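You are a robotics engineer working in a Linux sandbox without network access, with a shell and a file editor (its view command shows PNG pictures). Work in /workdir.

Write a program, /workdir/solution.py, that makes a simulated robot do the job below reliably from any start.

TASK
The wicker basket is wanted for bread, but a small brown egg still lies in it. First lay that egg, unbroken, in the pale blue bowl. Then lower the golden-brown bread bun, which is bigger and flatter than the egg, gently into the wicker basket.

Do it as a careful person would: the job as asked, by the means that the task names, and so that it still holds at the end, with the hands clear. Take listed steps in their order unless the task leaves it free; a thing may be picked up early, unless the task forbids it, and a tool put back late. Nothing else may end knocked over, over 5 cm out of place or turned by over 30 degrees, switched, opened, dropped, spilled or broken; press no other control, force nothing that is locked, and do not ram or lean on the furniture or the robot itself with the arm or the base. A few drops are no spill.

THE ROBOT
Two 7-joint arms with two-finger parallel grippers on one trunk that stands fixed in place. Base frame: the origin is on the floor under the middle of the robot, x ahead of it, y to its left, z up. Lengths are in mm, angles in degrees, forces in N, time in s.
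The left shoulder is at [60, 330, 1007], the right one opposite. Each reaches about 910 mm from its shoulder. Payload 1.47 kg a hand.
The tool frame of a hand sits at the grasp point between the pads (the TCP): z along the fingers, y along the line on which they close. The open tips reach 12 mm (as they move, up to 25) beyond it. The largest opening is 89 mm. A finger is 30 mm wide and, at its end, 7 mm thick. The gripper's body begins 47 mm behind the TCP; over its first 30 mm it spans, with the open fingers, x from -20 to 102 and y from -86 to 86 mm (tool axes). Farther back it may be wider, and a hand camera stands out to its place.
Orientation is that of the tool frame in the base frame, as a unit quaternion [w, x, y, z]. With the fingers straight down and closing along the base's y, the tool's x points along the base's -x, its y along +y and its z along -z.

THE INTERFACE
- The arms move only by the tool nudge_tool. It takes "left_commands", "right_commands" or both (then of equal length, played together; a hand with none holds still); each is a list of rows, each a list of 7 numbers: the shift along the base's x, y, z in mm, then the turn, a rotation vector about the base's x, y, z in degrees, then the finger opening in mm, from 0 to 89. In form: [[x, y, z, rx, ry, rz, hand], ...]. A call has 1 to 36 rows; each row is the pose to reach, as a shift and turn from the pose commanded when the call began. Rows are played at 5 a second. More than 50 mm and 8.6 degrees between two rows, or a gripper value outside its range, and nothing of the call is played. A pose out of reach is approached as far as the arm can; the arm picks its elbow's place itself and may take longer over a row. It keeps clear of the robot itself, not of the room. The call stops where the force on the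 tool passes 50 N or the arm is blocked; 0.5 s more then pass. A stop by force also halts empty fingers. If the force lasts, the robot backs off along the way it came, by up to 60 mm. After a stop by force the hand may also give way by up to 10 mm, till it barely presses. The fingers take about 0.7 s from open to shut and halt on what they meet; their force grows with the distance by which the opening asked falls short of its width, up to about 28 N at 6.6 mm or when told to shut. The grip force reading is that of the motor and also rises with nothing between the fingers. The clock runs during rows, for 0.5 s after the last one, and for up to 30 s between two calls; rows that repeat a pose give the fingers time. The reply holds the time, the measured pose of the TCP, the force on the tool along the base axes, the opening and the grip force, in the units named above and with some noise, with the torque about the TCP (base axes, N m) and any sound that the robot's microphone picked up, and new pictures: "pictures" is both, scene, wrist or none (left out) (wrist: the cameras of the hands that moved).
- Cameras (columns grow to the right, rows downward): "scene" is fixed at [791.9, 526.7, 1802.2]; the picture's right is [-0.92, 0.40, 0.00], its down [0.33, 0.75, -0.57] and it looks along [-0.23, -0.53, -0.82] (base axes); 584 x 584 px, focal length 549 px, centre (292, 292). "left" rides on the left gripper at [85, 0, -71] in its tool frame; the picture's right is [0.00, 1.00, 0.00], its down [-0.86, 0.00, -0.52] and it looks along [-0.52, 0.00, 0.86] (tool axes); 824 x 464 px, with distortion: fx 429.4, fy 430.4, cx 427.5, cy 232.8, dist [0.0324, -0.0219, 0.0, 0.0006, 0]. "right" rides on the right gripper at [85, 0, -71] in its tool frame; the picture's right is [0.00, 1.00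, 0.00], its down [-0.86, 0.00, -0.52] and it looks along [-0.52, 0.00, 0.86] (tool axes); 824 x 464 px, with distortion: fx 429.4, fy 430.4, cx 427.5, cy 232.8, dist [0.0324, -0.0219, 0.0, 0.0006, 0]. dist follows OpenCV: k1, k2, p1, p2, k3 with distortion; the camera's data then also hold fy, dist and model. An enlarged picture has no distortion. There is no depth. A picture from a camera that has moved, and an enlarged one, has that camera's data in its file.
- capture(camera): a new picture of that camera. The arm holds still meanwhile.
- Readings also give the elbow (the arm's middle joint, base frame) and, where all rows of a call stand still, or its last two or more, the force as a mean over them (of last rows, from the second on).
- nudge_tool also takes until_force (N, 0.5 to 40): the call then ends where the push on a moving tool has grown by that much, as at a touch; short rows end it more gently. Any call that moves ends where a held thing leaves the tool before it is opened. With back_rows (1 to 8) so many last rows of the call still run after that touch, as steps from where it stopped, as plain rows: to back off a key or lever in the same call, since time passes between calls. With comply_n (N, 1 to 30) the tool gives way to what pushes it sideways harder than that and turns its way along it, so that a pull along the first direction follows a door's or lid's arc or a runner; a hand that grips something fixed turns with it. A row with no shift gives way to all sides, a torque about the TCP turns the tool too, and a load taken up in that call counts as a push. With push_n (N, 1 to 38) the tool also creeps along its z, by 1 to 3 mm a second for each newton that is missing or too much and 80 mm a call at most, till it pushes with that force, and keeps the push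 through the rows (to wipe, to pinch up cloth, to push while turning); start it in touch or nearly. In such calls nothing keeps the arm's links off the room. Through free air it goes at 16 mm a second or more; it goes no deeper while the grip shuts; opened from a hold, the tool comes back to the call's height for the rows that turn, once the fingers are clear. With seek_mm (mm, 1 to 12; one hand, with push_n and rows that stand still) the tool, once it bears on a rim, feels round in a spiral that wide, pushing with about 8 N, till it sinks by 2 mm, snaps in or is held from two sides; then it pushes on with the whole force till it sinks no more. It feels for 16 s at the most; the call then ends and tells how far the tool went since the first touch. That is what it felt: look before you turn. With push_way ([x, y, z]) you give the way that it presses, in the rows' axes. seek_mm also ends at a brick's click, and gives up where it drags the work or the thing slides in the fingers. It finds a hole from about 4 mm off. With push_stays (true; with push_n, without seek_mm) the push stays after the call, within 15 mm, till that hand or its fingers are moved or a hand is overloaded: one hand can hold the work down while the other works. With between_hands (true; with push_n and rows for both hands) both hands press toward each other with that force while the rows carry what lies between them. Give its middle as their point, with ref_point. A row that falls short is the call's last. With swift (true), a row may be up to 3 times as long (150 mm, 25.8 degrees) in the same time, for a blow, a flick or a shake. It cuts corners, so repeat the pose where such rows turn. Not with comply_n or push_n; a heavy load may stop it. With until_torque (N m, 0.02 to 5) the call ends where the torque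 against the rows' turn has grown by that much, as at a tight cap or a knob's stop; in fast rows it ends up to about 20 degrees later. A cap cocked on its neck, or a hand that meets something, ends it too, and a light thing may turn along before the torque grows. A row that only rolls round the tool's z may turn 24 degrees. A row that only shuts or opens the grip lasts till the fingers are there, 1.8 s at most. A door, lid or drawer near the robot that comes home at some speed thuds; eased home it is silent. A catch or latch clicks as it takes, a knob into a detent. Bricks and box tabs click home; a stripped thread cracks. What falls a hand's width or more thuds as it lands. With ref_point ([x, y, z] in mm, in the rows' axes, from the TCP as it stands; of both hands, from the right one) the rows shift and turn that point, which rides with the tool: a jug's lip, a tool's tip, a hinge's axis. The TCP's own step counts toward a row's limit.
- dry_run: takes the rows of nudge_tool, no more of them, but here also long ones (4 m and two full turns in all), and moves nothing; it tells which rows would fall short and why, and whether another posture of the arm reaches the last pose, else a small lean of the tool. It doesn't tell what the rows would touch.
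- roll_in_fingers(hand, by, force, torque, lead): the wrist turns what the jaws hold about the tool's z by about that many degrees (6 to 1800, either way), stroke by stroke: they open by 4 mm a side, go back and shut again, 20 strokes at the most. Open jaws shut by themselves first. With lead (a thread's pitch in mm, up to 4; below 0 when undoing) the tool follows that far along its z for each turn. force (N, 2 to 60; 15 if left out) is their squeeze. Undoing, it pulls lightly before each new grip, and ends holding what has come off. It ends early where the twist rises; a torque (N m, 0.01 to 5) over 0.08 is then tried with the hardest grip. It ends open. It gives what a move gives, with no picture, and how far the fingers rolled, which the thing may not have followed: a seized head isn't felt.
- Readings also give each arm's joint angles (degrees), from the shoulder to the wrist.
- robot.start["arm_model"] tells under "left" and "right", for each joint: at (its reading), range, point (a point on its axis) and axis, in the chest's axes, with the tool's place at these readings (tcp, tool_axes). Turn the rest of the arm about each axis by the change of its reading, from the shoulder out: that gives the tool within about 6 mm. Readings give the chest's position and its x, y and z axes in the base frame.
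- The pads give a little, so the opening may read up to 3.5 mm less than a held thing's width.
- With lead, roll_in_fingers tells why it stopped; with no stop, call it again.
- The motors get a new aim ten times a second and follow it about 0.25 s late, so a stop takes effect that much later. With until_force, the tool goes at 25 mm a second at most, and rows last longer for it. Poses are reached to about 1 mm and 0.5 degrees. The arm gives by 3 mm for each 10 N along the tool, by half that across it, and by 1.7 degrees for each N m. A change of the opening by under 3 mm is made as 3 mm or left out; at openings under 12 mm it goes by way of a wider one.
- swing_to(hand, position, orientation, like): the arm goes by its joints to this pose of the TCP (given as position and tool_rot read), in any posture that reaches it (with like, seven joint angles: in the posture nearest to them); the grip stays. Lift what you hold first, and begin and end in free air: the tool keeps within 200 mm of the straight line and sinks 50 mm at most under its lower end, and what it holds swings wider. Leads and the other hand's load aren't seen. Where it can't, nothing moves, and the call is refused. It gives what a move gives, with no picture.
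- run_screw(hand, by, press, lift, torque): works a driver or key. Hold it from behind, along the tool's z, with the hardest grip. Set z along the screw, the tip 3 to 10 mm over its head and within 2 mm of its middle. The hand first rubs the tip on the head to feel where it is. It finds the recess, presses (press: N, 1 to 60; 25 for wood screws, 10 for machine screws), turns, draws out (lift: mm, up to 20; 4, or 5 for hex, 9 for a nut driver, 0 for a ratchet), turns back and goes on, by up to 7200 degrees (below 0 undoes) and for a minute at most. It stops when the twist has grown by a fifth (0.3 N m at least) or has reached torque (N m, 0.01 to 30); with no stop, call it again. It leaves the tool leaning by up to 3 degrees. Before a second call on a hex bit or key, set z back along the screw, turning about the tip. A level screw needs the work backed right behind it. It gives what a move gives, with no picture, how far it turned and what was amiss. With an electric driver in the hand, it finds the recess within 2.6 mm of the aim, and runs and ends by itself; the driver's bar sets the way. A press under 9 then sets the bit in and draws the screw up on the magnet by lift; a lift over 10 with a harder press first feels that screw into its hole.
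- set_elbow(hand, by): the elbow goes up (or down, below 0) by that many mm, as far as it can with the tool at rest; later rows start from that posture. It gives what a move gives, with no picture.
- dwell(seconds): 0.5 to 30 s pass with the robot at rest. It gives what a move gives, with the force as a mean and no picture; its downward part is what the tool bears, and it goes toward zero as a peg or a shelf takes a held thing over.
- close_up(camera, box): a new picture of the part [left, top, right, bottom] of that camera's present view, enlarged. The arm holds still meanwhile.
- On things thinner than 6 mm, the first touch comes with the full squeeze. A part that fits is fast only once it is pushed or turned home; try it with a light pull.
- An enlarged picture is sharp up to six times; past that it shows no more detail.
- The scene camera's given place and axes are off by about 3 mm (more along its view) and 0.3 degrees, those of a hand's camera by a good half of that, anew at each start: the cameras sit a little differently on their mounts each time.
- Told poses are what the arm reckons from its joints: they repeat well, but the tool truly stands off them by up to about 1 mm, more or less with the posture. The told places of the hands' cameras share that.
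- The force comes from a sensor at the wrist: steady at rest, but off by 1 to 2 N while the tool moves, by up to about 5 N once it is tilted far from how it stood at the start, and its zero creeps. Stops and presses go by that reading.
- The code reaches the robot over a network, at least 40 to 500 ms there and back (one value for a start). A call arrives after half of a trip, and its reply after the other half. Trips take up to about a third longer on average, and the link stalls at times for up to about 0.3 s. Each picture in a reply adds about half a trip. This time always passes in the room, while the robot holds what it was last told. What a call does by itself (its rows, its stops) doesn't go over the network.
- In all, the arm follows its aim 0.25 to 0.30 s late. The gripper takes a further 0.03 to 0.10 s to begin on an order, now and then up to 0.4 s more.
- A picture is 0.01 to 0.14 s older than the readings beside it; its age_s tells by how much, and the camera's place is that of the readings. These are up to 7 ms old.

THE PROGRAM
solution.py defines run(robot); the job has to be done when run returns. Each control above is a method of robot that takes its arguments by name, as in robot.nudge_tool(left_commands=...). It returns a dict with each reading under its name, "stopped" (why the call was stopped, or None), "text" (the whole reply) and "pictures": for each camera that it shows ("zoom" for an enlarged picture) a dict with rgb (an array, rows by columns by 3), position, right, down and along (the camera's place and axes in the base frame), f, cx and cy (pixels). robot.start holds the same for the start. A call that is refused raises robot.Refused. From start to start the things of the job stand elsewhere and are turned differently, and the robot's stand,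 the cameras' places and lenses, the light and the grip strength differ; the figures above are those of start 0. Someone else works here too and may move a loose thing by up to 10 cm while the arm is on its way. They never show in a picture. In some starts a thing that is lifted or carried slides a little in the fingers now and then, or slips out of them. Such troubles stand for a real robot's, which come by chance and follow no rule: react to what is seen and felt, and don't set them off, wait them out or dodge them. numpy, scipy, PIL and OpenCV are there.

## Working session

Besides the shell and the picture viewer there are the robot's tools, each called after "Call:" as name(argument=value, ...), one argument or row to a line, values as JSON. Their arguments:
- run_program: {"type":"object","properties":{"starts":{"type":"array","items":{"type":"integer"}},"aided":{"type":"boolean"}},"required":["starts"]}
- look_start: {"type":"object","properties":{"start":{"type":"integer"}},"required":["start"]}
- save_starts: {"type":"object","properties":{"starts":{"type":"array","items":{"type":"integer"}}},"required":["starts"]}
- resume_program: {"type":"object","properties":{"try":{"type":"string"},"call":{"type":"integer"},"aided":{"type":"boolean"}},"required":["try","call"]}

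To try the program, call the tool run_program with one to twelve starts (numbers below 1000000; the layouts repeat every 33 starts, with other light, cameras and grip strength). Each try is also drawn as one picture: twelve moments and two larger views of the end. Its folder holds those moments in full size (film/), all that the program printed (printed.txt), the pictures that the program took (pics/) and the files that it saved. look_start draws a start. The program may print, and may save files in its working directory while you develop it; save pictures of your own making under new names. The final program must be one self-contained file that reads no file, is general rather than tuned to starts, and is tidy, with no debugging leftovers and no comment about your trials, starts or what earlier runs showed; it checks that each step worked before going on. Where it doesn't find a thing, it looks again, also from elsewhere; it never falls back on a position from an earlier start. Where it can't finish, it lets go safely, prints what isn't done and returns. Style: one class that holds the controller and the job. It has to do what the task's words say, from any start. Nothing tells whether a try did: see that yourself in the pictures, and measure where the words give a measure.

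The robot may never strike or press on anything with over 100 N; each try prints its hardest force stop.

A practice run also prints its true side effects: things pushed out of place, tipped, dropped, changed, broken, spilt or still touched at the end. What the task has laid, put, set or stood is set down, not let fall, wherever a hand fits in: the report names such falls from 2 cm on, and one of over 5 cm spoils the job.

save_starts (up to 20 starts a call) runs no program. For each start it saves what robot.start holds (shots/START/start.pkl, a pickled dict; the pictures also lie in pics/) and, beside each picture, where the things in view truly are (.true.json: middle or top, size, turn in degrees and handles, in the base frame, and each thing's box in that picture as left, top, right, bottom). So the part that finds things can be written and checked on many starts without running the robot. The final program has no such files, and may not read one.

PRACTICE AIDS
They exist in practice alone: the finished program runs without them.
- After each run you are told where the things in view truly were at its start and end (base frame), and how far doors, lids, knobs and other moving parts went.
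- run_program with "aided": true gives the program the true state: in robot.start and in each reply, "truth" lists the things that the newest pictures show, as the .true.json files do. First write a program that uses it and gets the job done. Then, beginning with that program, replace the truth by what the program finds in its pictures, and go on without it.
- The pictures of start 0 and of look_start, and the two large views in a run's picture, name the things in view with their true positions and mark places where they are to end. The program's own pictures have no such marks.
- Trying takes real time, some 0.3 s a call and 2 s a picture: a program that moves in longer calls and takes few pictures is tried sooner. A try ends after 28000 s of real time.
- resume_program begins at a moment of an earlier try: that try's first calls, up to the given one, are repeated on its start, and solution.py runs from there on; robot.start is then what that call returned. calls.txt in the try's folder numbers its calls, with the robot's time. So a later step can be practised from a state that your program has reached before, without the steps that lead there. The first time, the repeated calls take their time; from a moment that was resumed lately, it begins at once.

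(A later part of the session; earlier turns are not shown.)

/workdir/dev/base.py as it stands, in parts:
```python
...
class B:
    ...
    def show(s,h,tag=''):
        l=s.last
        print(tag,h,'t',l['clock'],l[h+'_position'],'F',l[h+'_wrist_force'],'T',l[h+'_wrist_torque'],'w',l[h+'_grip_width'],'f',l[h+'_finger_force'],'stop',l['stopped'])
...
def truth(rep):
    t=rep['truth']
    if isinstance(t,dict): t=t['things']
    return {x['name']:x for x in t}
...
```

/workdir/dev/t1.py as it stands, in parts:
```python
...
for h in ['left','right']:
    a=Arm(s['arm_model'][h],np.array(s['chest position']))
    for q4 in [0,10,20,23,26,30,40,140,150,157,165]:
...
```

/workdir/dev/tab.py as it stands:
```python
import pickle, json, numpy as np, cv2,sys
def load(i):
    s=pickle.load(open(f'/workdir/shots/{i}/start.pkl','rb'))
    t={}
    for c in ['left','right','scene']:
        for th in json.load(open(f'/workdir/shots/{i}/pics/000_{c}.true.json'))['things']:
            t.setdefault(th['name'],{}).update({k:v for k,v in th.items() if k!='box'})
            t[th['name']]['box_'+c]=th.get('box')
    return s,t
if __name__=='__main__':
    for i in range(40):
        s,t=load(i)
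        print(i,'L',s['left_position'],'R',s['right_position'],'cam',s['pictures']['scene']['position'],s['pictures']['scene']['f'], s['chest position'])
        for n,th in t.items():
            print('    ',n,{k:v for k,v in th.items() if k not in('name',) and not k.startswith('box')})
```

View /workdir/dev/a.png

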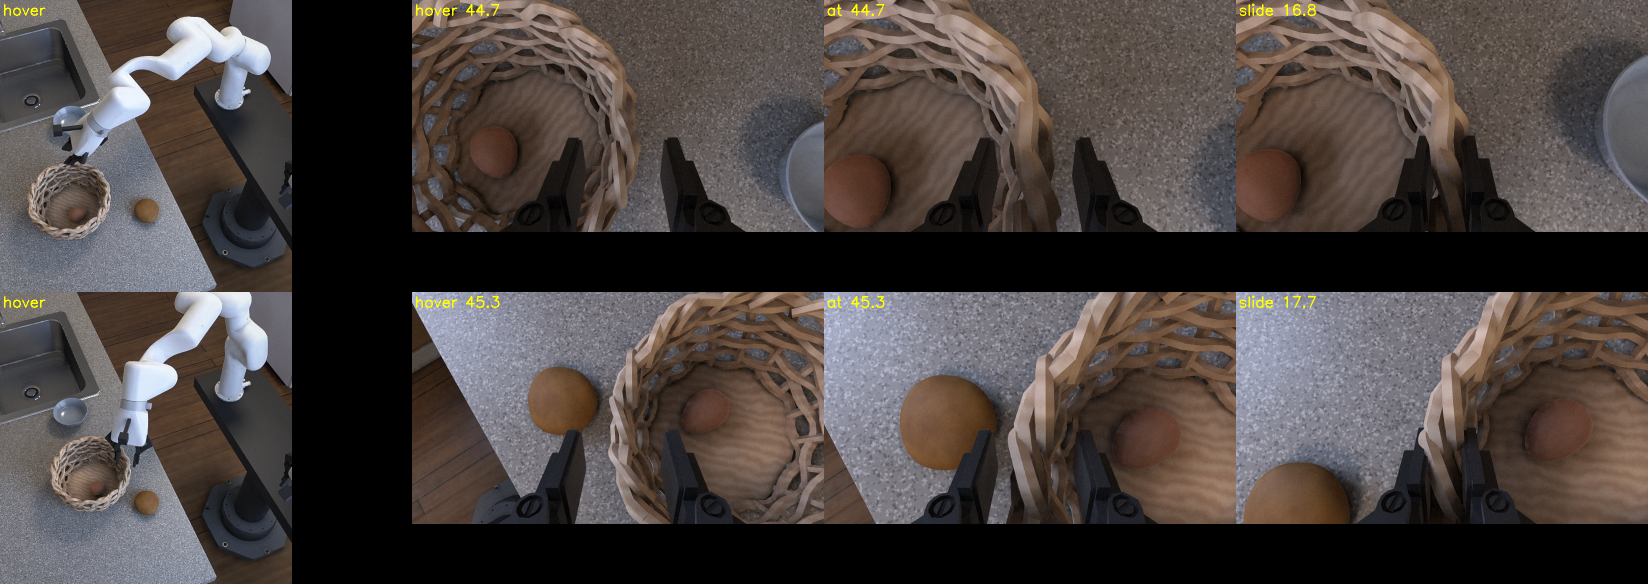

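```bash
mkdir -p /workdir/src; cd /workdir/src; cat > a_head.py <<'E'
"""Lay the egg from the wicker basket in the blue bowl, then lower the bun into the basket.

Lengths are in mm and angles in degrees. A pose is a pair (position, rotation matrix) in the base
frame; a layout maps the name of each thing to a dict with its middle ("at") and its outline.
"""
import cv2
import numpy as np
from scipy import ndimage
from scipy.spatial.transform import Rotation, Slerp

HANDS = ("left", "right")
THINGS = ("basket", "bowl", "bun", "egg")
UP = np.array([0.0, 0.0, 1.0])

# The worktop and the things on it. Vessels are given as a section (radius, height over the top).
WORKTOP = 910.0
SECTION = {
    "basket": [(0, 0), (88, 0), (105, 25), (120, 52), (122, 101), (104, 101), (104, 75), (102, 55),
               (91, 35), (82, 20), (76, 4), (0, 4)],
    "bowl": [(0, 0), (36, 0), (52, 17), (62, 49), (56, 49), (45, 22), (38, 10), (0, 10)],
}
FLOOR = {"basket": 4.0, "bowl": 10.0}
RIM_RADIUS = {"basket": 113.0, "bowl": 59.0}
RIM_HEIGHT = {"basket": 101.0, "bowl": 49.0}
HALF_SIZE = {"egg": (28.5, 21.5, 21.5), "bun": (41.0, 39.5, 19.0)}

# How the hand treats the two loose things: opening on the way in, squeeze, opening to let go.
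OPEN_TO_TAKE = {"egg": 58.0, "bun": 89.0}
SQUEEZE = {"egg": 3.5, "bun": 9.0}
OPEN_TO_LEAVE = {"egg": 52.0, "bun": 88.0}
PAD_OVERLAP = 10.0          # how far the finger tips go past the middle of a thing
TRAVEL_HEIGHT = WORKTOP + 160.0
ENOUGH_ROOM = 9.0           # wanted gap between the hand and its surroundings
LEAST_ROOM = 2.0
EASY_REACH = 762.0          # from the shoulder; up to here the leaning hand clears the basket's rim

# The arm and the hand's camera.
WRIST_BACK, WRIST_ASIDE, ARM_LENGTH = 247.0, 76.0, 642.0
CAMERA_AT = np.array([85.0, 0.0, -71.0])
CAMERA_ALONG = np.array([-0.518, 0.0, 0.855])

E
cat > b_geom.py <<'E'

# ---------------------------------------------------------------------------------------------
# Geometry of the hand and the things
# ---------------------------------------------------------------------------------------------

def unit(v):
    return v / np.maximum(np.linalg.norm(v, axis=-1, keepdims=True), 1e-9)


def heading(angle):
    return np.array([np.cos(np.radians(angle)), np.sin(np.radians(angle)), 0.0])


def bearing(v):
    return float(np.degrees(np.arctan2(v[1], v[0])))


def apart(a, b):
    """Distance between two places, seen from above."""
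    return float(np.hypot(a[0] - b[0], a[1] - b[1]))


def at_height(point, z):
    return np.array([point[0], point[1], z], float)


def leaning(toward, lean, roll=0.0):
    """Tool axes with the fingers leaning from straight down toward a bearing, camera on top."""
    angles = np.stack(np.broadcast_arrays(toward, -np.asarray(lean, float), roll), -1)
    return Rotation.from_euler("ZYZ", angles, degrees=True).as_matrix() @ np.diag([1.0, -1.0, -1.0])


def tip_reach(opening):
    """How far the finger tips lie beyond the TCP."""
    return np.sqrt(55.0 ** 2 - (opening / 2 - 9.0) ** 2) - 30.0


def box_edges(low, high):
    axes = [np.linspace(a, b, int(np.ceil((b - a) / 10)) + 1) for a, b in zip(low, high)]
    grid = np.stack(np.meshgrid(*axes), -1).reshape(-1, 3)
    return grid[(np.isclose(grid, low) | np.isclose(grid, high)).sum(1) >= 2]


def finger_parts(opening):
    """Points on the plate, the rib and the knuckle of the finger on the tool's +y side."""
    tip, side = tip_reach(opening), opening / 2
    swing = np.arcsin((side - 9.0) / 55.0) + np.radians(26.5)
    knuckle = (35 + 56 * np.sin(swing), -91 + 56 * np.cos(swing))
    link = np.vstack([np.linspace((side + 14, tip - 42), knuckle, 5), np.linspace(knuckle, (45, -90), 5)])
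    return [box_edges((-16, side, tip - 40), (16, side + 7, tip)),
            box_edges((-9, side + 7, tip - 45), (9, side + 13, tip - 9)),
            np.vstack([np.c_[np.full(len(link), x), link] for x in (-7.0, 7.0)])]


def finger_points(opening):
    one = np.vstack(finger_parts(opening))
    return np.vstack([one, one * (1, -1, 1)])


def body_points():
    """Points on the gripper's body, the forearm's end, the side box and the camera (tool axes)."""
    turn = np.linspace(0, 2 * np.pi, 20, endpoint=False)
    rings = []
    for z in [*range(-48, -150, -12), *range(-160, -280, -25)]:
        taper = min((-z - 48) / 100, 1.0)
        c, s = (np.sign(v) * np.abs(v) ** (0.4 + 0.5 * taper) for v in (np.cos(turn), np.sin(turn)))
        x = c * np.where(c > 0, 28 + 12 * taper, 21 + 19 * taper)
        rings.append(np.c_[x, s * (50 - 3 * taper), np.full(len(turn), z)])
    return np.vstack([*rings, box_edges((-56, -16, -120), (-32, 16, -84)),
                      box_edges((73, -13, -100), (108, 13, -68))])


def distance_table(section):
    """Signed distance to a vessel's wall, by height and radius."""
    solid = cv2.fillPoly(np.zeros((400, 400), np.uint8), [np.array(section, np.int32)], 1)
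    return ndimage.distance_transform_edt(1 - solid) - ndimage.distance_transform_edt(solid)


BODY = body_points()
DISTANCE = {name: distance_table(section) for name, section in SECTION.items()}


def gap_to_things(points, layout, but):
    """Distance from each point to the worktop or the nearest thing other than `but`."""
    height = points[..., 2] - WORKTOP
    gap = height
    for name, thing in layout.items():
        if name == but:
            continue
        radius = np.hypot(points[..., 0] - thing["at"][0], points[..., 1] - thing["at"][1])
        if name in DISTANCE:
            cell = (np.clip(v + 0.5, 0, 399).astype(int) for v in (height, radius))
            gap = np.minimum(gap, DISTANCE[name][tuple(cell)])
        else:
            wide, _, high = HALF_SIZE[name]
            aside = np.maximum(radius - wide + high, 0)
            gap = np.minimum(gap, np.hypot(aside, points[..., 2] - thing["at"][2]) - high)
    return gap


def wrist_place(shoulder, position, rotation):
    """Where the wrist lies when it is turned as near to the shoulder as the tool's pose allows."""
    along = rotation[..., 2]
    behind = position - WRIST_BACK * along
    back = shoulder - behind
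    return behind + WRIST_ASIDE * unit(back - along * (back * along).sum(-1, keepdims=True))


def overreach(shoulder, position, rotation):
    return np.linalg.norm(wrist_place(shoulder, position, rotation) - shoulder, axis=-1) - ARM_LENGTH


def lean_into_reach(shoulder, position, rotation):
    """The rotations, leaned away from the shoulder by just as much as the positions need."""
    hinge = unit(np.cross(position - shoulder, UP))
    for _ in range(12):
        short = np.clip(overreach(shoulder, position, rotation), 0, 20)
        if short.max() < 0.2:
            break
        rotation = Rotation.from_rotvec(hinge * short[..., None] / 4.5, degrees=True).as_matrix() @ rotation
    return rotation


def way_up(rotation):
    """The steepest way up that runs along the pads, scaled to a rise of one."""
    closing = rotation[..., 1]
    way = UP - closing * closing[..., 2:]
    return way / way[..., 2:]


def vessel_around(layout, point):
    """Name of the vessel that a place lies in, or None."""
    for name in SECTION:
        if name in layout and apart(layout[name]["at"], point) < RIM_RADIUS[name] - 12:
            return name
    return None


def resting_height(name, vessel):
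    return WORKTOP + FLOOR.get(vessel, 0.0) + HALF_SIZE[name][2]


def width_across(thing, direction):
    """Width of an egg or a bun along horizontal directions."""
    axis = heading(thing["turn"])
    along = (unit(direction * (1, 1, 0)) * axis).sum(-1) ** 2
    return 2 * np.sqrt(thing["half"][0] ** 2 * along + thing["half"][1] ** 2 * (1 - along))


def grip_offset(rotation, width):
    """Where a thing's middle lies in the tool's axes when the pads take it, clear of its support."""
    x = -10.0 * rotation[..., 2, 0]
    return np.stack([x, 0 * x, 0 * x + tip_reach(width) - PAD_OVERLAP], -1)


def plan_pose(shoulder, layout, name, middle, hold=None):
    """The best way for the hand to take a thing at `middle`, or to set it down there.

    `hold` describes the grip on a thing that is to be set down. The result holds the pose, the room
    that the hand has on its way in and a cost; it is None where nothing is within reach.
    """
    grid = np.array([(side, lean, roll) for lean in range(0, 58, 3) for roll in range(-120, 121, 10)
                     for side in (range(-60, 61, 15) if lean else [0])], float)
    side, lean, roll = grid.T
    rotation = leaning(bearing(middle - shoulder) + side, lean, roll - side)
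    closing = rotation[:, :, 1]
    slant = np.degrees(np.arcsin(np.abs(closing[:, 2])))
    cost = 0.08 * lean + 0.12 * slant + 0.012 * np.abs(roll)
    if hold is None:
        opening, width = OPEN_TO_TAKE[name], 2 * HALF_SIZE[name][1]
        offset = grip_offset(rotation, width - SQUEEZE[name] * (name == "bun"))
        excess = width_across(layout[name], closing) - 2 * min(layout[name]["half"])
        cost += excess * (1.5 if name == "egg" else 0.2)
        usable = (excess < 3.0) | (name == "bun")
    else:
        opening, width, offset = OPEN_TO_LEAVE[name], hold["width"], hold["offset"]
        tipped = np.degrees(np.arccos(np.clip(rotation[:, 2, :] @ hold["up"], -1, 1)))
        cost += 0.08 * tipped
        usable = tipped < 40
    position = middle - (rotation @ offset[..., None])[..., 0]
    usable &= (slant < (13 if name == "egg" else 6)) & (overreach(shoulder, position, rotation) < 0)
    if not usable.any():
        return None
    pick = np.flatnonzero(usable)[np.argsort(cost[usable])[:350]]
    position, rotation, cost = position[pick], rotation[pick], cost[pick]

    points = np.vstack([BODY, finger_points(opening), finger_points(width)])
    tips = points[:, 2] > -14
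    room = np.full(len(pick), np.inf)
    for rise in (0, 12, 26, 42, 60, 80):
        there = position + rise * way_up(rotation)
        turned = lean_into_reach(shoulder, there, rotation)
        gap = gap_to_things(there[:, None] + points @ turned.transpose(0, 2, 1), layout, name)
        gap[:, tips] += 8.0 if rise < 20 else 4.0
        wrist = wrist_place(shoulder, there, turned)[:, None]
        forearm = wrist + np.linspace(0, 0.25, 4)[:, None] * (shoulder + 250 * UP - wrist)
        room = np.minimum(room, np.minimum(gap.min(1), gap_to_things(forearm, layout, name).min(1) - 65))
    cost = cost - np.minimum(room, 13.0) - 0.15 * np.minimum(room, 25.0)
    best = np.argmin(cost)
    return {"position": position[best], "rotation": rotation[best], "room": room[best], "cost": cost[best]}


def with_basket_moved(layout, shift):
    """The layout after the basket, with what lies in it, has slid by `shift`."""
    return {name: {**thing, "at": thing["at"] + shift}
            if name == "basket" or vessel_around(layout, thing["at"]) == "basket" else thing
            for name, thing in layout.items()}


def room_to_slide(layout, shift):
    """The least gap between the sliding basket's rim and the things beside it."""
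    path = layout["basket"]["at"] + np.linspace(0.1, 1, 10)[:, None] * shift
    radius = {"bowl": 62.0, "bun": HALF_SIZE["bun"][0], "egg": HALF_SIZE["egg"][0]}
    gaps = [min(apart(p, thing["at"]) for p in path) - 122.0 - radius[name] for name, thing in layout.items()
            if name != "basket" and vessel_around(layout, thing["at"]) != "basket"]
    return min(gaps, default=np.inf)


def shift_into_reach(shoulder, layout, point):
    """The shortest free slide of the basket that brings a point in it within easy reach, or None."""
    options = []
    for turn in range(-50, 51, 10):
        way = heading(bearing(shoulder - point) + turn)
        length = next((d for d in range(25, 200, 5) if apart(point + d * way, shoulder) <= EASY_REACH), None)
        if length is not None and (room := room_to_slide(layout, length * way)) > 8:
            options.append((length - 1.5 * min(room, 45), turn, length * way))
    return min(options)[2] if options else None


def plan_rim_grip(shoulder, middle, shift):
    """The most upright pose that grips the basket's rim and stays in reach while it slides."""
    near = bearing(shoulder - middle)
    for lean in range(24, 57, 2):
        for angle in (60, -60, 50, -50, 70, -70, 40, -40):
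            position = at_height(middle + RIM_RADIUS["basket"] * heading(near + angle), WORKTOP + 95)
            rotation = leaning(near + angle + np.sign(angle) * 90, lean)
            if max(overreach(shoulder, p, rotation) for p in (position, position + shift)) < -5:
                return position, rotation
    return None


def view_pose(shoulder, target, distance):
    """A pose from which the hand's camera looks at a place from as nearly above as the arm allows."""
    for lean in range(31, 70, 2):
        rotation = leaning(bearing(target - shoulder), lean)
        position = target - rotation @ (distance * CAMERA_ALONG + CAMERA_AT)
        position[2] = max(position[2], TRAVEL_HEIGHT)
        if overreach(shoulder, position, rotation) < -3:
            break
    return position, rotation

E
cat > d_job.py <<'E'

# ---------------------------------------------------------------------------------------------
# The controller and the job
# ---------------------------------------------------------------------------------------------

class EggAndBun:
    """Moves the arms, keeps track of the four things and does the job step by step."""

    def __init__(self, robot):
        self.robot = robot
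        self.state = robot.start
        self.models = robot.start["arm_model"]
        chest = np.array(robot.start["chest position"])
        self.shoulder = {hand: chest + self.models[hand]["point"][0] for hand in HANDS}
        self.aim = {hand: self.pose(hand) for hand in HANDS}
        self.opening = {hand: 89.0 for hand in HANDS}
        self.place = {hand: "start" for hand in HANDS}
        self.layout = {}
        self.hold = None
        self.basket_moved = np.zeros(3)

    # ----- moving -----

    def pose(self, hand):
        w, x, y, z = self.state[f"{hand}_tool_rot"]
        return np.array(self.state[f"{hand}_position"]), Rotation.from_quat([x, y, z, w]).as_matrix()

    def follow(self, hand, positions, rotations, **options):
        """Play poses as rows. True if the hand got to the last one without a stop."""
        for first in range(0, len(positions), 35):
            origin, axes = self.aim[hand]
            shifts = positions[first:first + 35] - origin
            turns = Rotation.from_matrix(rotations[first:first + 35] @ axes.T).as_rotvec(degrees=True)
            rows = np.c_[shifts, turns, np.full(len(shifts), self.opening[hand])].tolist()
            self.state = self.robot.nudge_tool(**{f"{hand}_commands": rows + rows[-1:]}, **options)
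            self.aim[hand] = (origin + shifts[-1], rotations[first + len(rows) - 1])
            position, rotation = self.pose(hand)
            askew = np.degrees(Rotation.from_matrix(rotation @ self.aim[hand][1].T).magnitude())
            if self.state["stopped"] or np.linalg.norm(position - self.aim[hand][0]) > 5 or askew > 3:
                self.aim[hand] = (position, rotation)
                return False
        return True

    def move(self, hand, position, rotation=None, step=28.0, ease=True, **options):
        """Go straight to a pose, at most `step` mm a row, leaning the hand where the reach needs it."""
        origin, axes = self.aim[hand]
        ends = Rotation.from_matrix([axes, axes if rotation is None else rotation])
        angle = np.degrees((ends[1] * ends[0].inv()).magnitude())
        count = max(np.linalg.norm(position - origin) / step, angle / 6.0, 1.0)
        part = np.linspace(0, 1, int(np.ceil(count * (np.pi / 2 if ease else 1))) + 1)[1:]
        if ease:
            part = (1 - np.cos(np.pi * part)) / 2
        positions = origin + part[:, None] * (position - origin)
        rotations = lean_into_reach(self.shoulder[hand], positions, Slerp([0, 1], ends)(part).as_matrix())
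        return self.follow(hand, positions, rotations, **options)

    def set_fingers(self, hand, opening):
        self.opening[hand] = float(np.clip(opening, 0, 89))
        position, rotation = self.aim[hand]
        for _ in range(2):
            if self.follow(hand, np.array([position] * 2), np.array([rotation] * 2)):
                break

    def finger_reading(self, hand):
        return self.state[f"{hand}_grip_width"], self.state[f"{hand}_finger_force"]

    def swing(self, hand, position, rotation):
        """Go through free air by the joints, into the posture with the elbow on top."""
        sense = np.sign(self.models[hand]["axis"][0][2])
        reach = apart(position, self.shoulder[hand])
        like = [sense * bearing(position - self.shoulder[hand]), np.interp(reach, (280, 750), (-38, 30)), 0,
                np.interp(reach, (280, 750), (110, 60)), 0, 75, 0]
        x, y, z, w = Rotation.from_matrix(rotation).as_quat()
        try:
            self.state = self.robot.swing_to(hand=hand, position=position.tolist(), like=[float(v) for v in like],
                                             orientation=[float(v) for v in (w, x, y, z)])
        except self.robot.Refused:
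            return self.move(hand, position, rotation)
        self.aim[hand] = self.pose(hand)
        return not self.state["stopped"]

    def rise(self, hand, height=TRAVEL_HEIGHT):
        """Draw the hand up along its pads to the height at which it clears everything."""
        for _ in range(3):
            position, rotation = self.aim[hand]
            if position[2] > height - 3:
                return
            self.move(hand, position + (height - position[2]) * way_up(rotation), step=16)

    def park(self, hand):
        """Take the hand back beside the trunk, out of the other's way and the scene camera's view."""
        if self.place[hand] == "parked":
            return
        self.rise(hand, TRAVEL_HEIGHT + 70)
        outward = 10 * np.sign(self.shoulder[hand][1])
        self.swing(hand, at_height(self.shoulder[hand] + 285 * heading(outward), WORKTOP + 310), leaning(outward, 10))
        self.place[hand] = "parked"

    def travel(self, hand, position, rotation):
        """Go to a pose over the worktop, above everything that stands on it."""
        self.park(HANDS[hand == "left"])
        if self.place[hand] != "out":
            self.place[hand] = "out"
            entry = view_pose(self.shoulder[hand], at_height(position, WORKTOP + 100), 310)
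            if not self.swing(hand, *entry):
                return False
        self.rise(hand)
        if np.linalg.norm(position - self.aim[hand][0]) < 1 and np.allclose(rotation, self.aim[hand][1], atol=0.01):
            return True
        return self.move(hand, position, rotation, step=24 if self.hold else 40)

    def hover(self, hand, position, rotation):
        """Go to the top of the way down to a pose."""
        return self.travel(hand, position + (TRAVEL_HEIGHT - position[2]) * way_up(rotation), rotation)

    # ----- looking -----

    def look(self, camera, names=THINGS):
        """Take a picture and update the layout from it. Returns the names of the things it showed."""
        picture = self.robot.capture(camera=camera)["pictures"][camera]
        return self.read(picture, camera, names)

    def read(self, picture, camera, names):
        hand = None if camera == "scene" else (*self.pose(camera), self.finger_reading(camera)[0], self.hold)
        names = [name for name in names if not (self.hold and self.hold["name"] == name)]
        found = find_things(picture, names, self.layout, hand)
        self.layout.update(found)
        return set(found)

    def nearer_hand(self, point):
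        return min(HANDS, key=lambda hand: apart(point, self.shoulder[hand]))

    def inspect(self, hand, name):
        """Look at a thing from above with a hand's camera, following it if it has been moved."""
        for _ in range(3):
            place = self.layout[name]["at"]
            around = vessel_around(self.layout, place)
            if around == "basket":
                target, distance = at_height(self.layout["basket"]["at"], WORKTOP + 100), 310
            else:
                target, distance = place, 330
            self.travel(hand, *view_pose(self.shoulder[hand], target, distance))
            if name not in self.look(hand):
                return False
            if apart(self.layout[name]["at"], place) < 45:
                break
        return True

    def survey(self, wanted):
        """Find things with the scene camera, and search with the hands for those it doesn't show."""
        for hand in HANDS:
            if self.place[hand] == "out":
                self.park(hand)
        missing = set(wanted) - self.look("scene")
        for name in [name for name in THINGS if name in missing and name in self.layout]:
            if self.inspect(self.nearer_hand(self.layout[name]["at"]), name):
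                missing.discard(name)
        if "egg" in missing:
            for vessel in [name for name in SECTION if name in self.layout]:
                hand = self.nearer_hand(self.layout[vessel]["at"])
                if missing and self.inspect(hand, vessel):
                    missing -= self.look(hand)
        for hand, turn, reach in [(hand, turn, reach) for hand in HANDS for turn in (0, 28) for reach in (560, 780)]:
            if missing:
                way = heading(-turn * np.sign(self.shoulder[hand][1]))
                target = at_height(self.shoulder[hand] + reach * way, WORKTOP)
                self.travel(hand, *view_pose(self.shoulder[hand], target, 450))
                missing -= self.look(hand)
        if missing:
            raise RuntimeError("can't find the " + " or the ".join(sorted(missing)))

    def lies_in(self, name, vessel):
        return vessel_around(self.layout, self.layout[name]["at"]) == vessel

    def holding(self, hand):
        """Whether the thing is still between the fingers."""
        if self.hold["name"] == "egg":
            width, force = self.finger_reading(hand)
            return force > 4 and width > self.opening[hand] + 0.3
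        picture = self.robot.capture(camera=hand)["pictures"][hand]
        return bun_in_fingers(picture, *self.pose(hand), self.hold)

    # ----- the basket -----

    def slide_basket(self, hand, shift):
        """Grip the basket's rim and slide it over the worktop by `shift`."""
        for _ in range(4):
            before = self.layout["basket"]["at"]
            grip = plan_rim_grip(self.shoulder[hand], before, shift)
            if grip is None or room_to_slide(self.layout, shift) < 0:
                return
            self.opening[hand] = 46.0
            if not self.hover(hand, *grip) or "basket" not in self.look(hand):
                return
            if apart(self.layout["basket"]["at"], before) < 8:
                break
        else:
            return
        position, rotation = grip[0] + self.layout["basket"]["at"] - before, grip[1]
        if self.move(hand, position, rotation, step=8, until_force=5):
            for opening in (22, 13):
                self.set_fingers(hand, opening)
            if self.finger_reading(hand)[1] > 5:
                start = self.pose(hand)[0]
                self.move(hand, self.aim[hand][0] + shift, step=6, until_force=14)
                slid = (self.pose(hand)[0] - start) * (1, 1, 0)
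                self.layout = with_basket_moved(self.layout, slid)
                self.basket_moved += slid
            self.set_fingers(hand, 46)
        self.rise(hand)

    def return_basket(self):
        """Slide the basket back to where it stood before it was drawn nearer."""
        for _ in range(4):
            if np.linalg.norm(self.basket_moved) < 15:
                return
            hand = self.nearer_hand(self.layout["basket"]["at"] - self.basket_moved)
            if not self.inspect(hand, "basket"):
                self.survey(["basket"])
                continue
            share = next((k for k in (1, 0.8, 0.6, 0.4) if room_to_slide(self.layout, -k * self.basket_moved) > 0), 0)
            if share:
                self.slide_basket(hand, -share * self.basket_moved)

    # ----- taking and setting down -----

    def plan_set_down(self, hand, layout, name, vessel, hold):
        """Plan for the middle of a vessel, or a little nearer where that gives the hand more room."""
        middle = at_height(layout[vessel]["at"], resting_height(name, vessel))
        return plan_pose(self.shoulder[hand], layout, name, middle, hold)

    def choose_hand(self, name, vessel):
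        """The hand for a transfer, and the slide of the basket that it needs first (or None)."""
        options = []
        for hand in HANDS:
            shoulder = self.shoulder[hand]
            shifts = [None]
            point = self.layout[name if self.lies_in(name, "basket") else vessel]["at"]
            if vessel_around(self.layout, point) == "basket" and apart(point, shoulder) > EASY_REACH + 5:
                shift = shift_into_reach(shoulder, self.layout, point)
                if shift is not None and plan_rim_grip(shoulder, self.layout["basket"]["at"], shift):
                    shifts.append(shift)
            for shift in shifts:
                layout = self.layout if shift is None else with_basket_moved(self.layout, shift)
                take = plan_pose(shoulder, layout, name, layout[name]["at"])
                leave = take and self.plan_set_down(hand, layout, name, vessel, self.grip_of(name, take))
                if leave and (room := min(take["room"], leave["room"])) >= LEAST_ROOM:
                    cost = take["cost"] + leave["cost"] + 3 * max(ENOUGH_ROOM - room, 0)
                    cost += 0 if shift is None else 4 + 0.02 * np.linalg.norm(shift)
                    options.append((cost, hand, shift))
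        if not options:
            return None, None
        return min(options, key=lambda option: option[0])[1:]

    def grip_of(self, name, plan):
        """How the hand will hold a thing that it takes by a plan."""
        thing, rotation = self.layout[name], plan["rotation"]
        width = 2 * HALF_SIZE[name][1] if name == "egg" else width_across(thing, rotation[:, 1]) - SQUEEZE[name]
        return {"name": name, "width": float(width), "offset": grip_offset(rotation, width), "up": rotation[2]}

    def approach(self, hand, name, watched, make_plan, stages):
        """Come down toward a planned pose in stages, starting afresh when the target has moved.

        `watched` is the thing that is aimed at, and `stages` are the heights over the pose at which
        it is looked at again. Returns the plan, with the hand at the last stage, or None.
        """
        for _ in range(5):
            plan = make_plan()
            if plan is None or plan["room"] < LEAST_ROOM:
                return None
            rotation, planned_for = plan["rotation"], dict(self.layout)
            if not self.hover(hand, plan["position"], rotation):
                return None
            for height in (*stages, None):
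                if self.hold and not self.holding(hand):
                    return None
                if watched not in self.look(hand):
                    self.rise(hand)
                    if self.hold and not self.holding(hand) or not self.refind(hand, watched):
                        return None
                    break
                if has_changed(planned_for, self.layout, plan["position"], name):
                    self.rise(hand)
                    break
                position = plan["position"] + (self.layout[watched]["at"] - planned_for[watched]["at"]) * (1, 1, 0)
                if height is None:
                    return {**plan, "position": position}
                if not self.move(hand, position + height * way_up(rotation), rotation, step=10, until_force=5):
                    return None
        return None

    def refind(self, hand, name):
        """Look again for a thing that is not where it was: from the fixed camera, then from above."""
        return name in self.look("scene", [name]) or self.inspect(hand, name)

    def take(self, hand, name):
        """Take the egg or the bun and lift it. True if it is then in the hand."""
        self.opening[hand] = OPEN_TO_TAKE[name]
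        plan = self.approach(hand, name, name, lambda: plan_pose(self.shoulder[hand], self.layout, name,
                                                                 self.layout[name]["at"]), stages=[45])
        if plan is None or not self.move(hand, plan["position"], plan["rotation"], step=6, until_force=4):
            self.rise(hand)
            return False
        hold = self.grip_of(name, plan)
        if name == "egg":
            for opening in hold["width"] + np.array([6.0, 0.0, -SQUEEZE[name], -2 * SQUEEZE[name]]):
                self.set_fingers(hand, opening)
                if self.finger_reading(hand)[1] > 10:
                    break
        else:
            self.set_fingers(hand, hold["width"] + SQUEEZE[name])
            self.set_fingers(hand, hold["width"])
        self.hold = hold
        position, rotation = self.aim[hand]
        if self.holding(hand) and self.move(hand, position + 15 * way_up(rotation), step=4) and self.holding(hand):
            self.rise(hand)
            if self.holding(hand):
                return True
        self.let_go(hand)
        return False

    def lower_to_rest(self, hand, position, rotation):
        """Lower what the hand holds slowly onto its support; `position` is where it should get there."""
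        way = way_up(rotation)
        if not self.move(hand, position + 16 * way, rotation, step=6, until_force=4) and not self.holding(hand):
            return
        beyond = 7.0 if self.hold["name"] == "egg" else 1.0
        for _ in range(2):
            if self.move(hand, position - beyond * way, rotation, step=0.8, ease=False, until_force=2):
                return
            if self.aim[hand][0][2] < position[2] + 3:
                return

    def let_go(self, hand):
        self.set_fingers(hand, OPEN_TO_LEAVE[self.hold["name"]])
        self.hold = None
        self.rise(hand)

    def set_down(self, hand, vessel):
        """Carry the held thing to a vessel and set it down in it. True if it was let go there."""
        name = self.hold["name"]
        for _ in range(3):
            plan = self.approach(hand, name, vessel, lambda: self.plan_set_down(hand, self.layout, name, vessel, self.hold),
                                 stages=[45] if vessel == "bowl" else [])
            if plan is not None:
                self.lower_to_rest(hand, plan["position"], plan["rotation"])
            if not self.holding(hand):
                self.let_go(hand)
                return False
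            if plan is not None and self.aim[hand][0][2] < plan["position"][2] + 18:
                self.layout[name] = {**self.layout[name], "at": at_height(self.layout[vessel]["at"],
                                                                          resting_height(name, vessel))}
                self.let_go(hand)
                return True
            self.rise(hand)
        self.put_back(hand)
        return False

    def put_back(self, hand):
        """Set the held thing down where it was taken from."""
        name = self.hold["name"]
        self.look("scene")
        place = self.layout[name]["at"]
        if name == "egg" or self.hold["from"] == "basket":
            place = self.layout["basket"]["at"]
        middle = at_height(place, resting_height(name, vessel_around(self.layout, place)))
        plan = plan_pose(self.shoulder[hand], self.layout, name, middle, self.hold)
        if plan is not None and self.hover(hand, plan["position"], plan["rotation"]):
            self.lower_to_rest(hand, plan["position"], plan["rotation"])
        self.let_go(hand)

    # ----- the job -----

    def transfer(self, name, vessel):
        """Bring a thing into a vessel and see it lie there, trying again after any mishap."""
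        lost = False
        for _ in range(10):
            if lost:
                self.survey([name, vessel])
            lost = True
            hand, shift = self.choose_hand(name, vessel)
            if hand is None:
                continue
            if not self.inspect(hand, vessel) or not self.inspect(hand, name):
                continue
            again, shift = self.choose_hand(name, vessel)
            if again != hand:
                lost = False
            elif shift is not None:
                self.slide_basket(hand, shift)
                lost = False
            elif self.take(hand, name) and self.set_down(hand, vessel):
                if self.inspect(hand, name) and self.lies_in(name, vessel):
                    print(f"The {name} lies in the {vessel}.")
                    return
        raise RuntimeError(f"can't get the {name} into the {vessel}")

    def run(self):
        steps = [("egg", "bowl"), ("bun", "basket")]
        self.survey(THINGS)
        for name, vessel in steps:
            self.transfer(name, vessel)
        self.return_basket()
        for hand in HANDS:
            self.park(hand)
        print(self.look("scene"), [self.lies_in(*step) for step in steps])


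def run(robot):
    EggAndBun(robot).run()
E
cat >> b_geom.py <<'E'

def has_changed(before, after, place, name):
    """Whether the things near a place now lie differently enough to call for a new plan."""
    for other, thing in after.items():
        if other in before and min(apart(thing["at"], place), apart(before[other]["at"], place)) < 260:
            if apart(thing["at"], before[other]["at"]) > (5 if other == name or other in SECTION else 15):
                return True
    return name == "egg" and abs((after[name]["turn"] - before[name]["turn"] + 90) % 180 - 90) > 12

E
cat > dev_truth.py <<'E'

import pickle, time
NAMES={'wicker basket':'basket','blue bowl':'bowl','egg':'egg','bun':'bun'}
def true_layout(T):
    out={}
    for t in T:
        n=NAMES.get(t['name'])
        if n is None: continue
        d={'at':np.array(t['centre'],float)}
        if n=='egg': d.update(turn=t['yaw']+90,half=HALF_SIZE[n][:2])
        if n=='bun': d.update(turn=0.,half=(40,40)); d['at'][2]+=1
        d['raw']=t; out[n]=d
    return out
class Spy:
    def __init__(s,r): s.r=r; s.start=r.start; s.Refused=r.Refused; s.truth=true_layout(r.start.get('truth',[])); s.pics=[]; s.job=None; s.seen=set()
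    def __getattr__(s,k):
        f=getattr(s.r,k)
        def g(**kw):
            import inspect
            who='>'.join(x.function for x in inspect.stack()[1:8][::-1] if x.function not in('run','<module>','_run_code','follow','_run_module_as_main','<lambda>'))
            try: rep=f(**kw)
            except s.Refused as e:
                print('REFUSED',who,e); raise
            if k=='capture':
                new=true_layout(rep.get('truth',[])); s.seen=set(new)
                for n,t in new.items():
                    if n in s.truth and apart(t['at'],s.truth[n]['at'])>3 and not (s.job.hold and s.job.hold['name']==n): print('   * moved',n,s.truth[n]['at'],'->',t['at'])
                s.truth.update(new); c=kw['camera']; j=s.job
                p=dict(rep['pictures'][c]); 
                s.pics.append(dict(who=who,camera=c,picture=p,truth=new,all=dict(s.truth),layout=dict(j.layout),hand=None if c=='scene' else (*j.pose(c),j.finger_reading(c)[0],j.hold),t=j.state['clock']))
                if j.hold and j.hold['name'] in new and c!='scene':
                    P,R=j.pose(c); print('   in hand',np.round(R.T@(new[j.hold['name']]['at']-P),1),'planned',j.hold['offset'].round(1))
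            else:
                h=kw.get('hand') or ('left' if 'left_commands' in kw else 'right')
                extra=[l for l in rep['text'].split('\n') if not l.startswith(('left_','right_','chest','clock','left joints allow','right joints allow'))]
                print(f"{rep['clock']:.1f} {who} {h[0]} {rep[h+'_position']} F{rep[h+'_wrist_force']} w{rep[h+'_grip_width']} f{rep[h+'_finger_force']}", np.round(rep[h+'_joint angles']).astype(int).tolist() if k=='swing_to' else '', ' | '.join(extra)[:260])
            return rep
        return g
def dump(spy):
    for p in spy.pics: p['picture']['rgb']=cv2.imencode('.png',p['picture']['rgb'])[1]
    pickle.dump(spy.pics,open('log.pkl','wb'))
E
cat > dev_aided.py <<'E'

def run(robot):
    global find_things, bun_in_fingers
    spy=Spy(robot)
    find_things=lambda picture,names,layout,hand: {n:spy.truth[n] for n in names if n in spy.seen}
    bun_in_fingers=lambda picture,P,R,hold: 'bun' in spy.seen and np.linalg.norm(R.T@(spy.truth['bun']['at']-P)-hold['offset'])<25
    spy.job=EggAndBun(spy)
    try: spy.job.run()
    finally: dump(spy)
E
cat > /workdir/dev/t3.py <<'E'
import sys,time; sys.path.insert(0,'/workdir/dev')
from tab import *
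exec(''.join(open('/workdir/src/'+f).read() for f in ['a_head.py','b_geom.py','d_job.py','dev_truth.py']))
class R: Refused=Exception
for i in range(33):
    s,t=load(i); r=R(); r.start=s; j=EggAndBun(r); j.layout=true_layout([{**v,'name':k} for k,v in t.items()])
    t0=time.time(); out=[]
    for n,v in (('egg','bowl'),('bun','basket')):
        h,sh=j.choose_hand(n,v)
        if h is None: out.append('NONE'); continue
        if sh is not None: j.layout=with_basket_moved(j.layout,sh)
        tk=plan_pose(j.shoulder[h],j.layout,n,j.layout[n]['at']); lv=j.plan_set_down(h,j.layout,n,v,j.grip_of(n,tk))
        tl=lambda p: round(np.degrees(np.arccos(-p['rotation'][2,2])))
        out.append(f"{n} {h:5s} {'' if sh is None else sh[:2].round()} room {tk['room']:.0f},{lv['room']:.0f} lean {tl(tk)},{tl(lv)}")
        j.layout[n]={**j.layout[n],'at':at_height(j.layout[v]['at'],resting_height(n,v))}
    print(i,out,round(time.time()-t0,1))
E
python3 /workdir/dev/t3.py
```

```text
0 ['egg right  room 12,15 lean 12,0', 'bun left   room 18,15 lean 9,9'] 1.0
1 ['egg right  room 12,15 lean 12,0', 'bun left   room 20,15 lean 0,9'] 1.3
2 ['egg right  room 13,15 lean 12,0', 'bun left   room 16,12 lean 15,21'] 1.0
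3 ['egg right  room 11,15 lean 12,0', 'bun right  room 16,15 lean 18,9'] 1.2
4 ['egg right  room 10,14 lean 18,0', 'bun left   room 20,15 lean 0,9'] 1.2
5 ['egg right  room 13,15 lean 12,0', 'bun left   room 18,15 lean 6,9'] 1.0
6 ['egg right  room 10,14 lean 18,0', 'bun left   room 16,12 lean 18,21'] 0.9
7 ['egg right [-76. -79.] room 9,15 lean 18,3', 'bun right  room 17,14 lean 9,15'] 1.3
8 ['egg right  room 14,15 lean 9,0', 'bun left   room 20,15 lean 0,9'] 1.1
9 ['egg right  room 13,15 lean 12,0', 'bun left   room 20,15 lean 0,9'] 1.1
10 ['egg right  room 13,15 lean 12,6', 'bun left   room 15,14 lean 36,18'] 0.8
11 ['egg right  room 13,15 lean 12,0', 'bun left   room 20,15 lean 0,9'] 1.2
12 ['egg right  room 13,12 lean 12,30', 'bun left   room 19,12 lean 3,21'] 0.8
13 ['egg right  room 13,15 lean 12,0', 'bun left   room 18,12 lean 9,21'] 1.2/workdir/dev/t3.py:13: RuntimeWarning: invalid value encountered in arccos
  tl=lambda p: round(np.degrees(np.arccos(-p['rotation'][2,2])))
Traceback (most recent call last):
  File "/workdir/dev/t3.py", line 14, in <module>
    out.append(f"{n} {h:5s} {'' if sh is None else sh[:2].round()} room {tk['room']:.0f},{lv['room']:.0f} lean {tl(tk)},{tl(lv)}")
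                                                                                                                         ~~^^^^
  File "/workdir/dev/t3.py", line 13, in <lambda>
    tl=lambda p: round(np.degrees(np.arccos(-p['rotation'][2,2])))
                 ~~~~~^^^^^^^^^^^^^^^^^^^^^^^^^^^^^^^^^^^^^^^^^^^^
ValueError: cannot convert float NaN to integer
```

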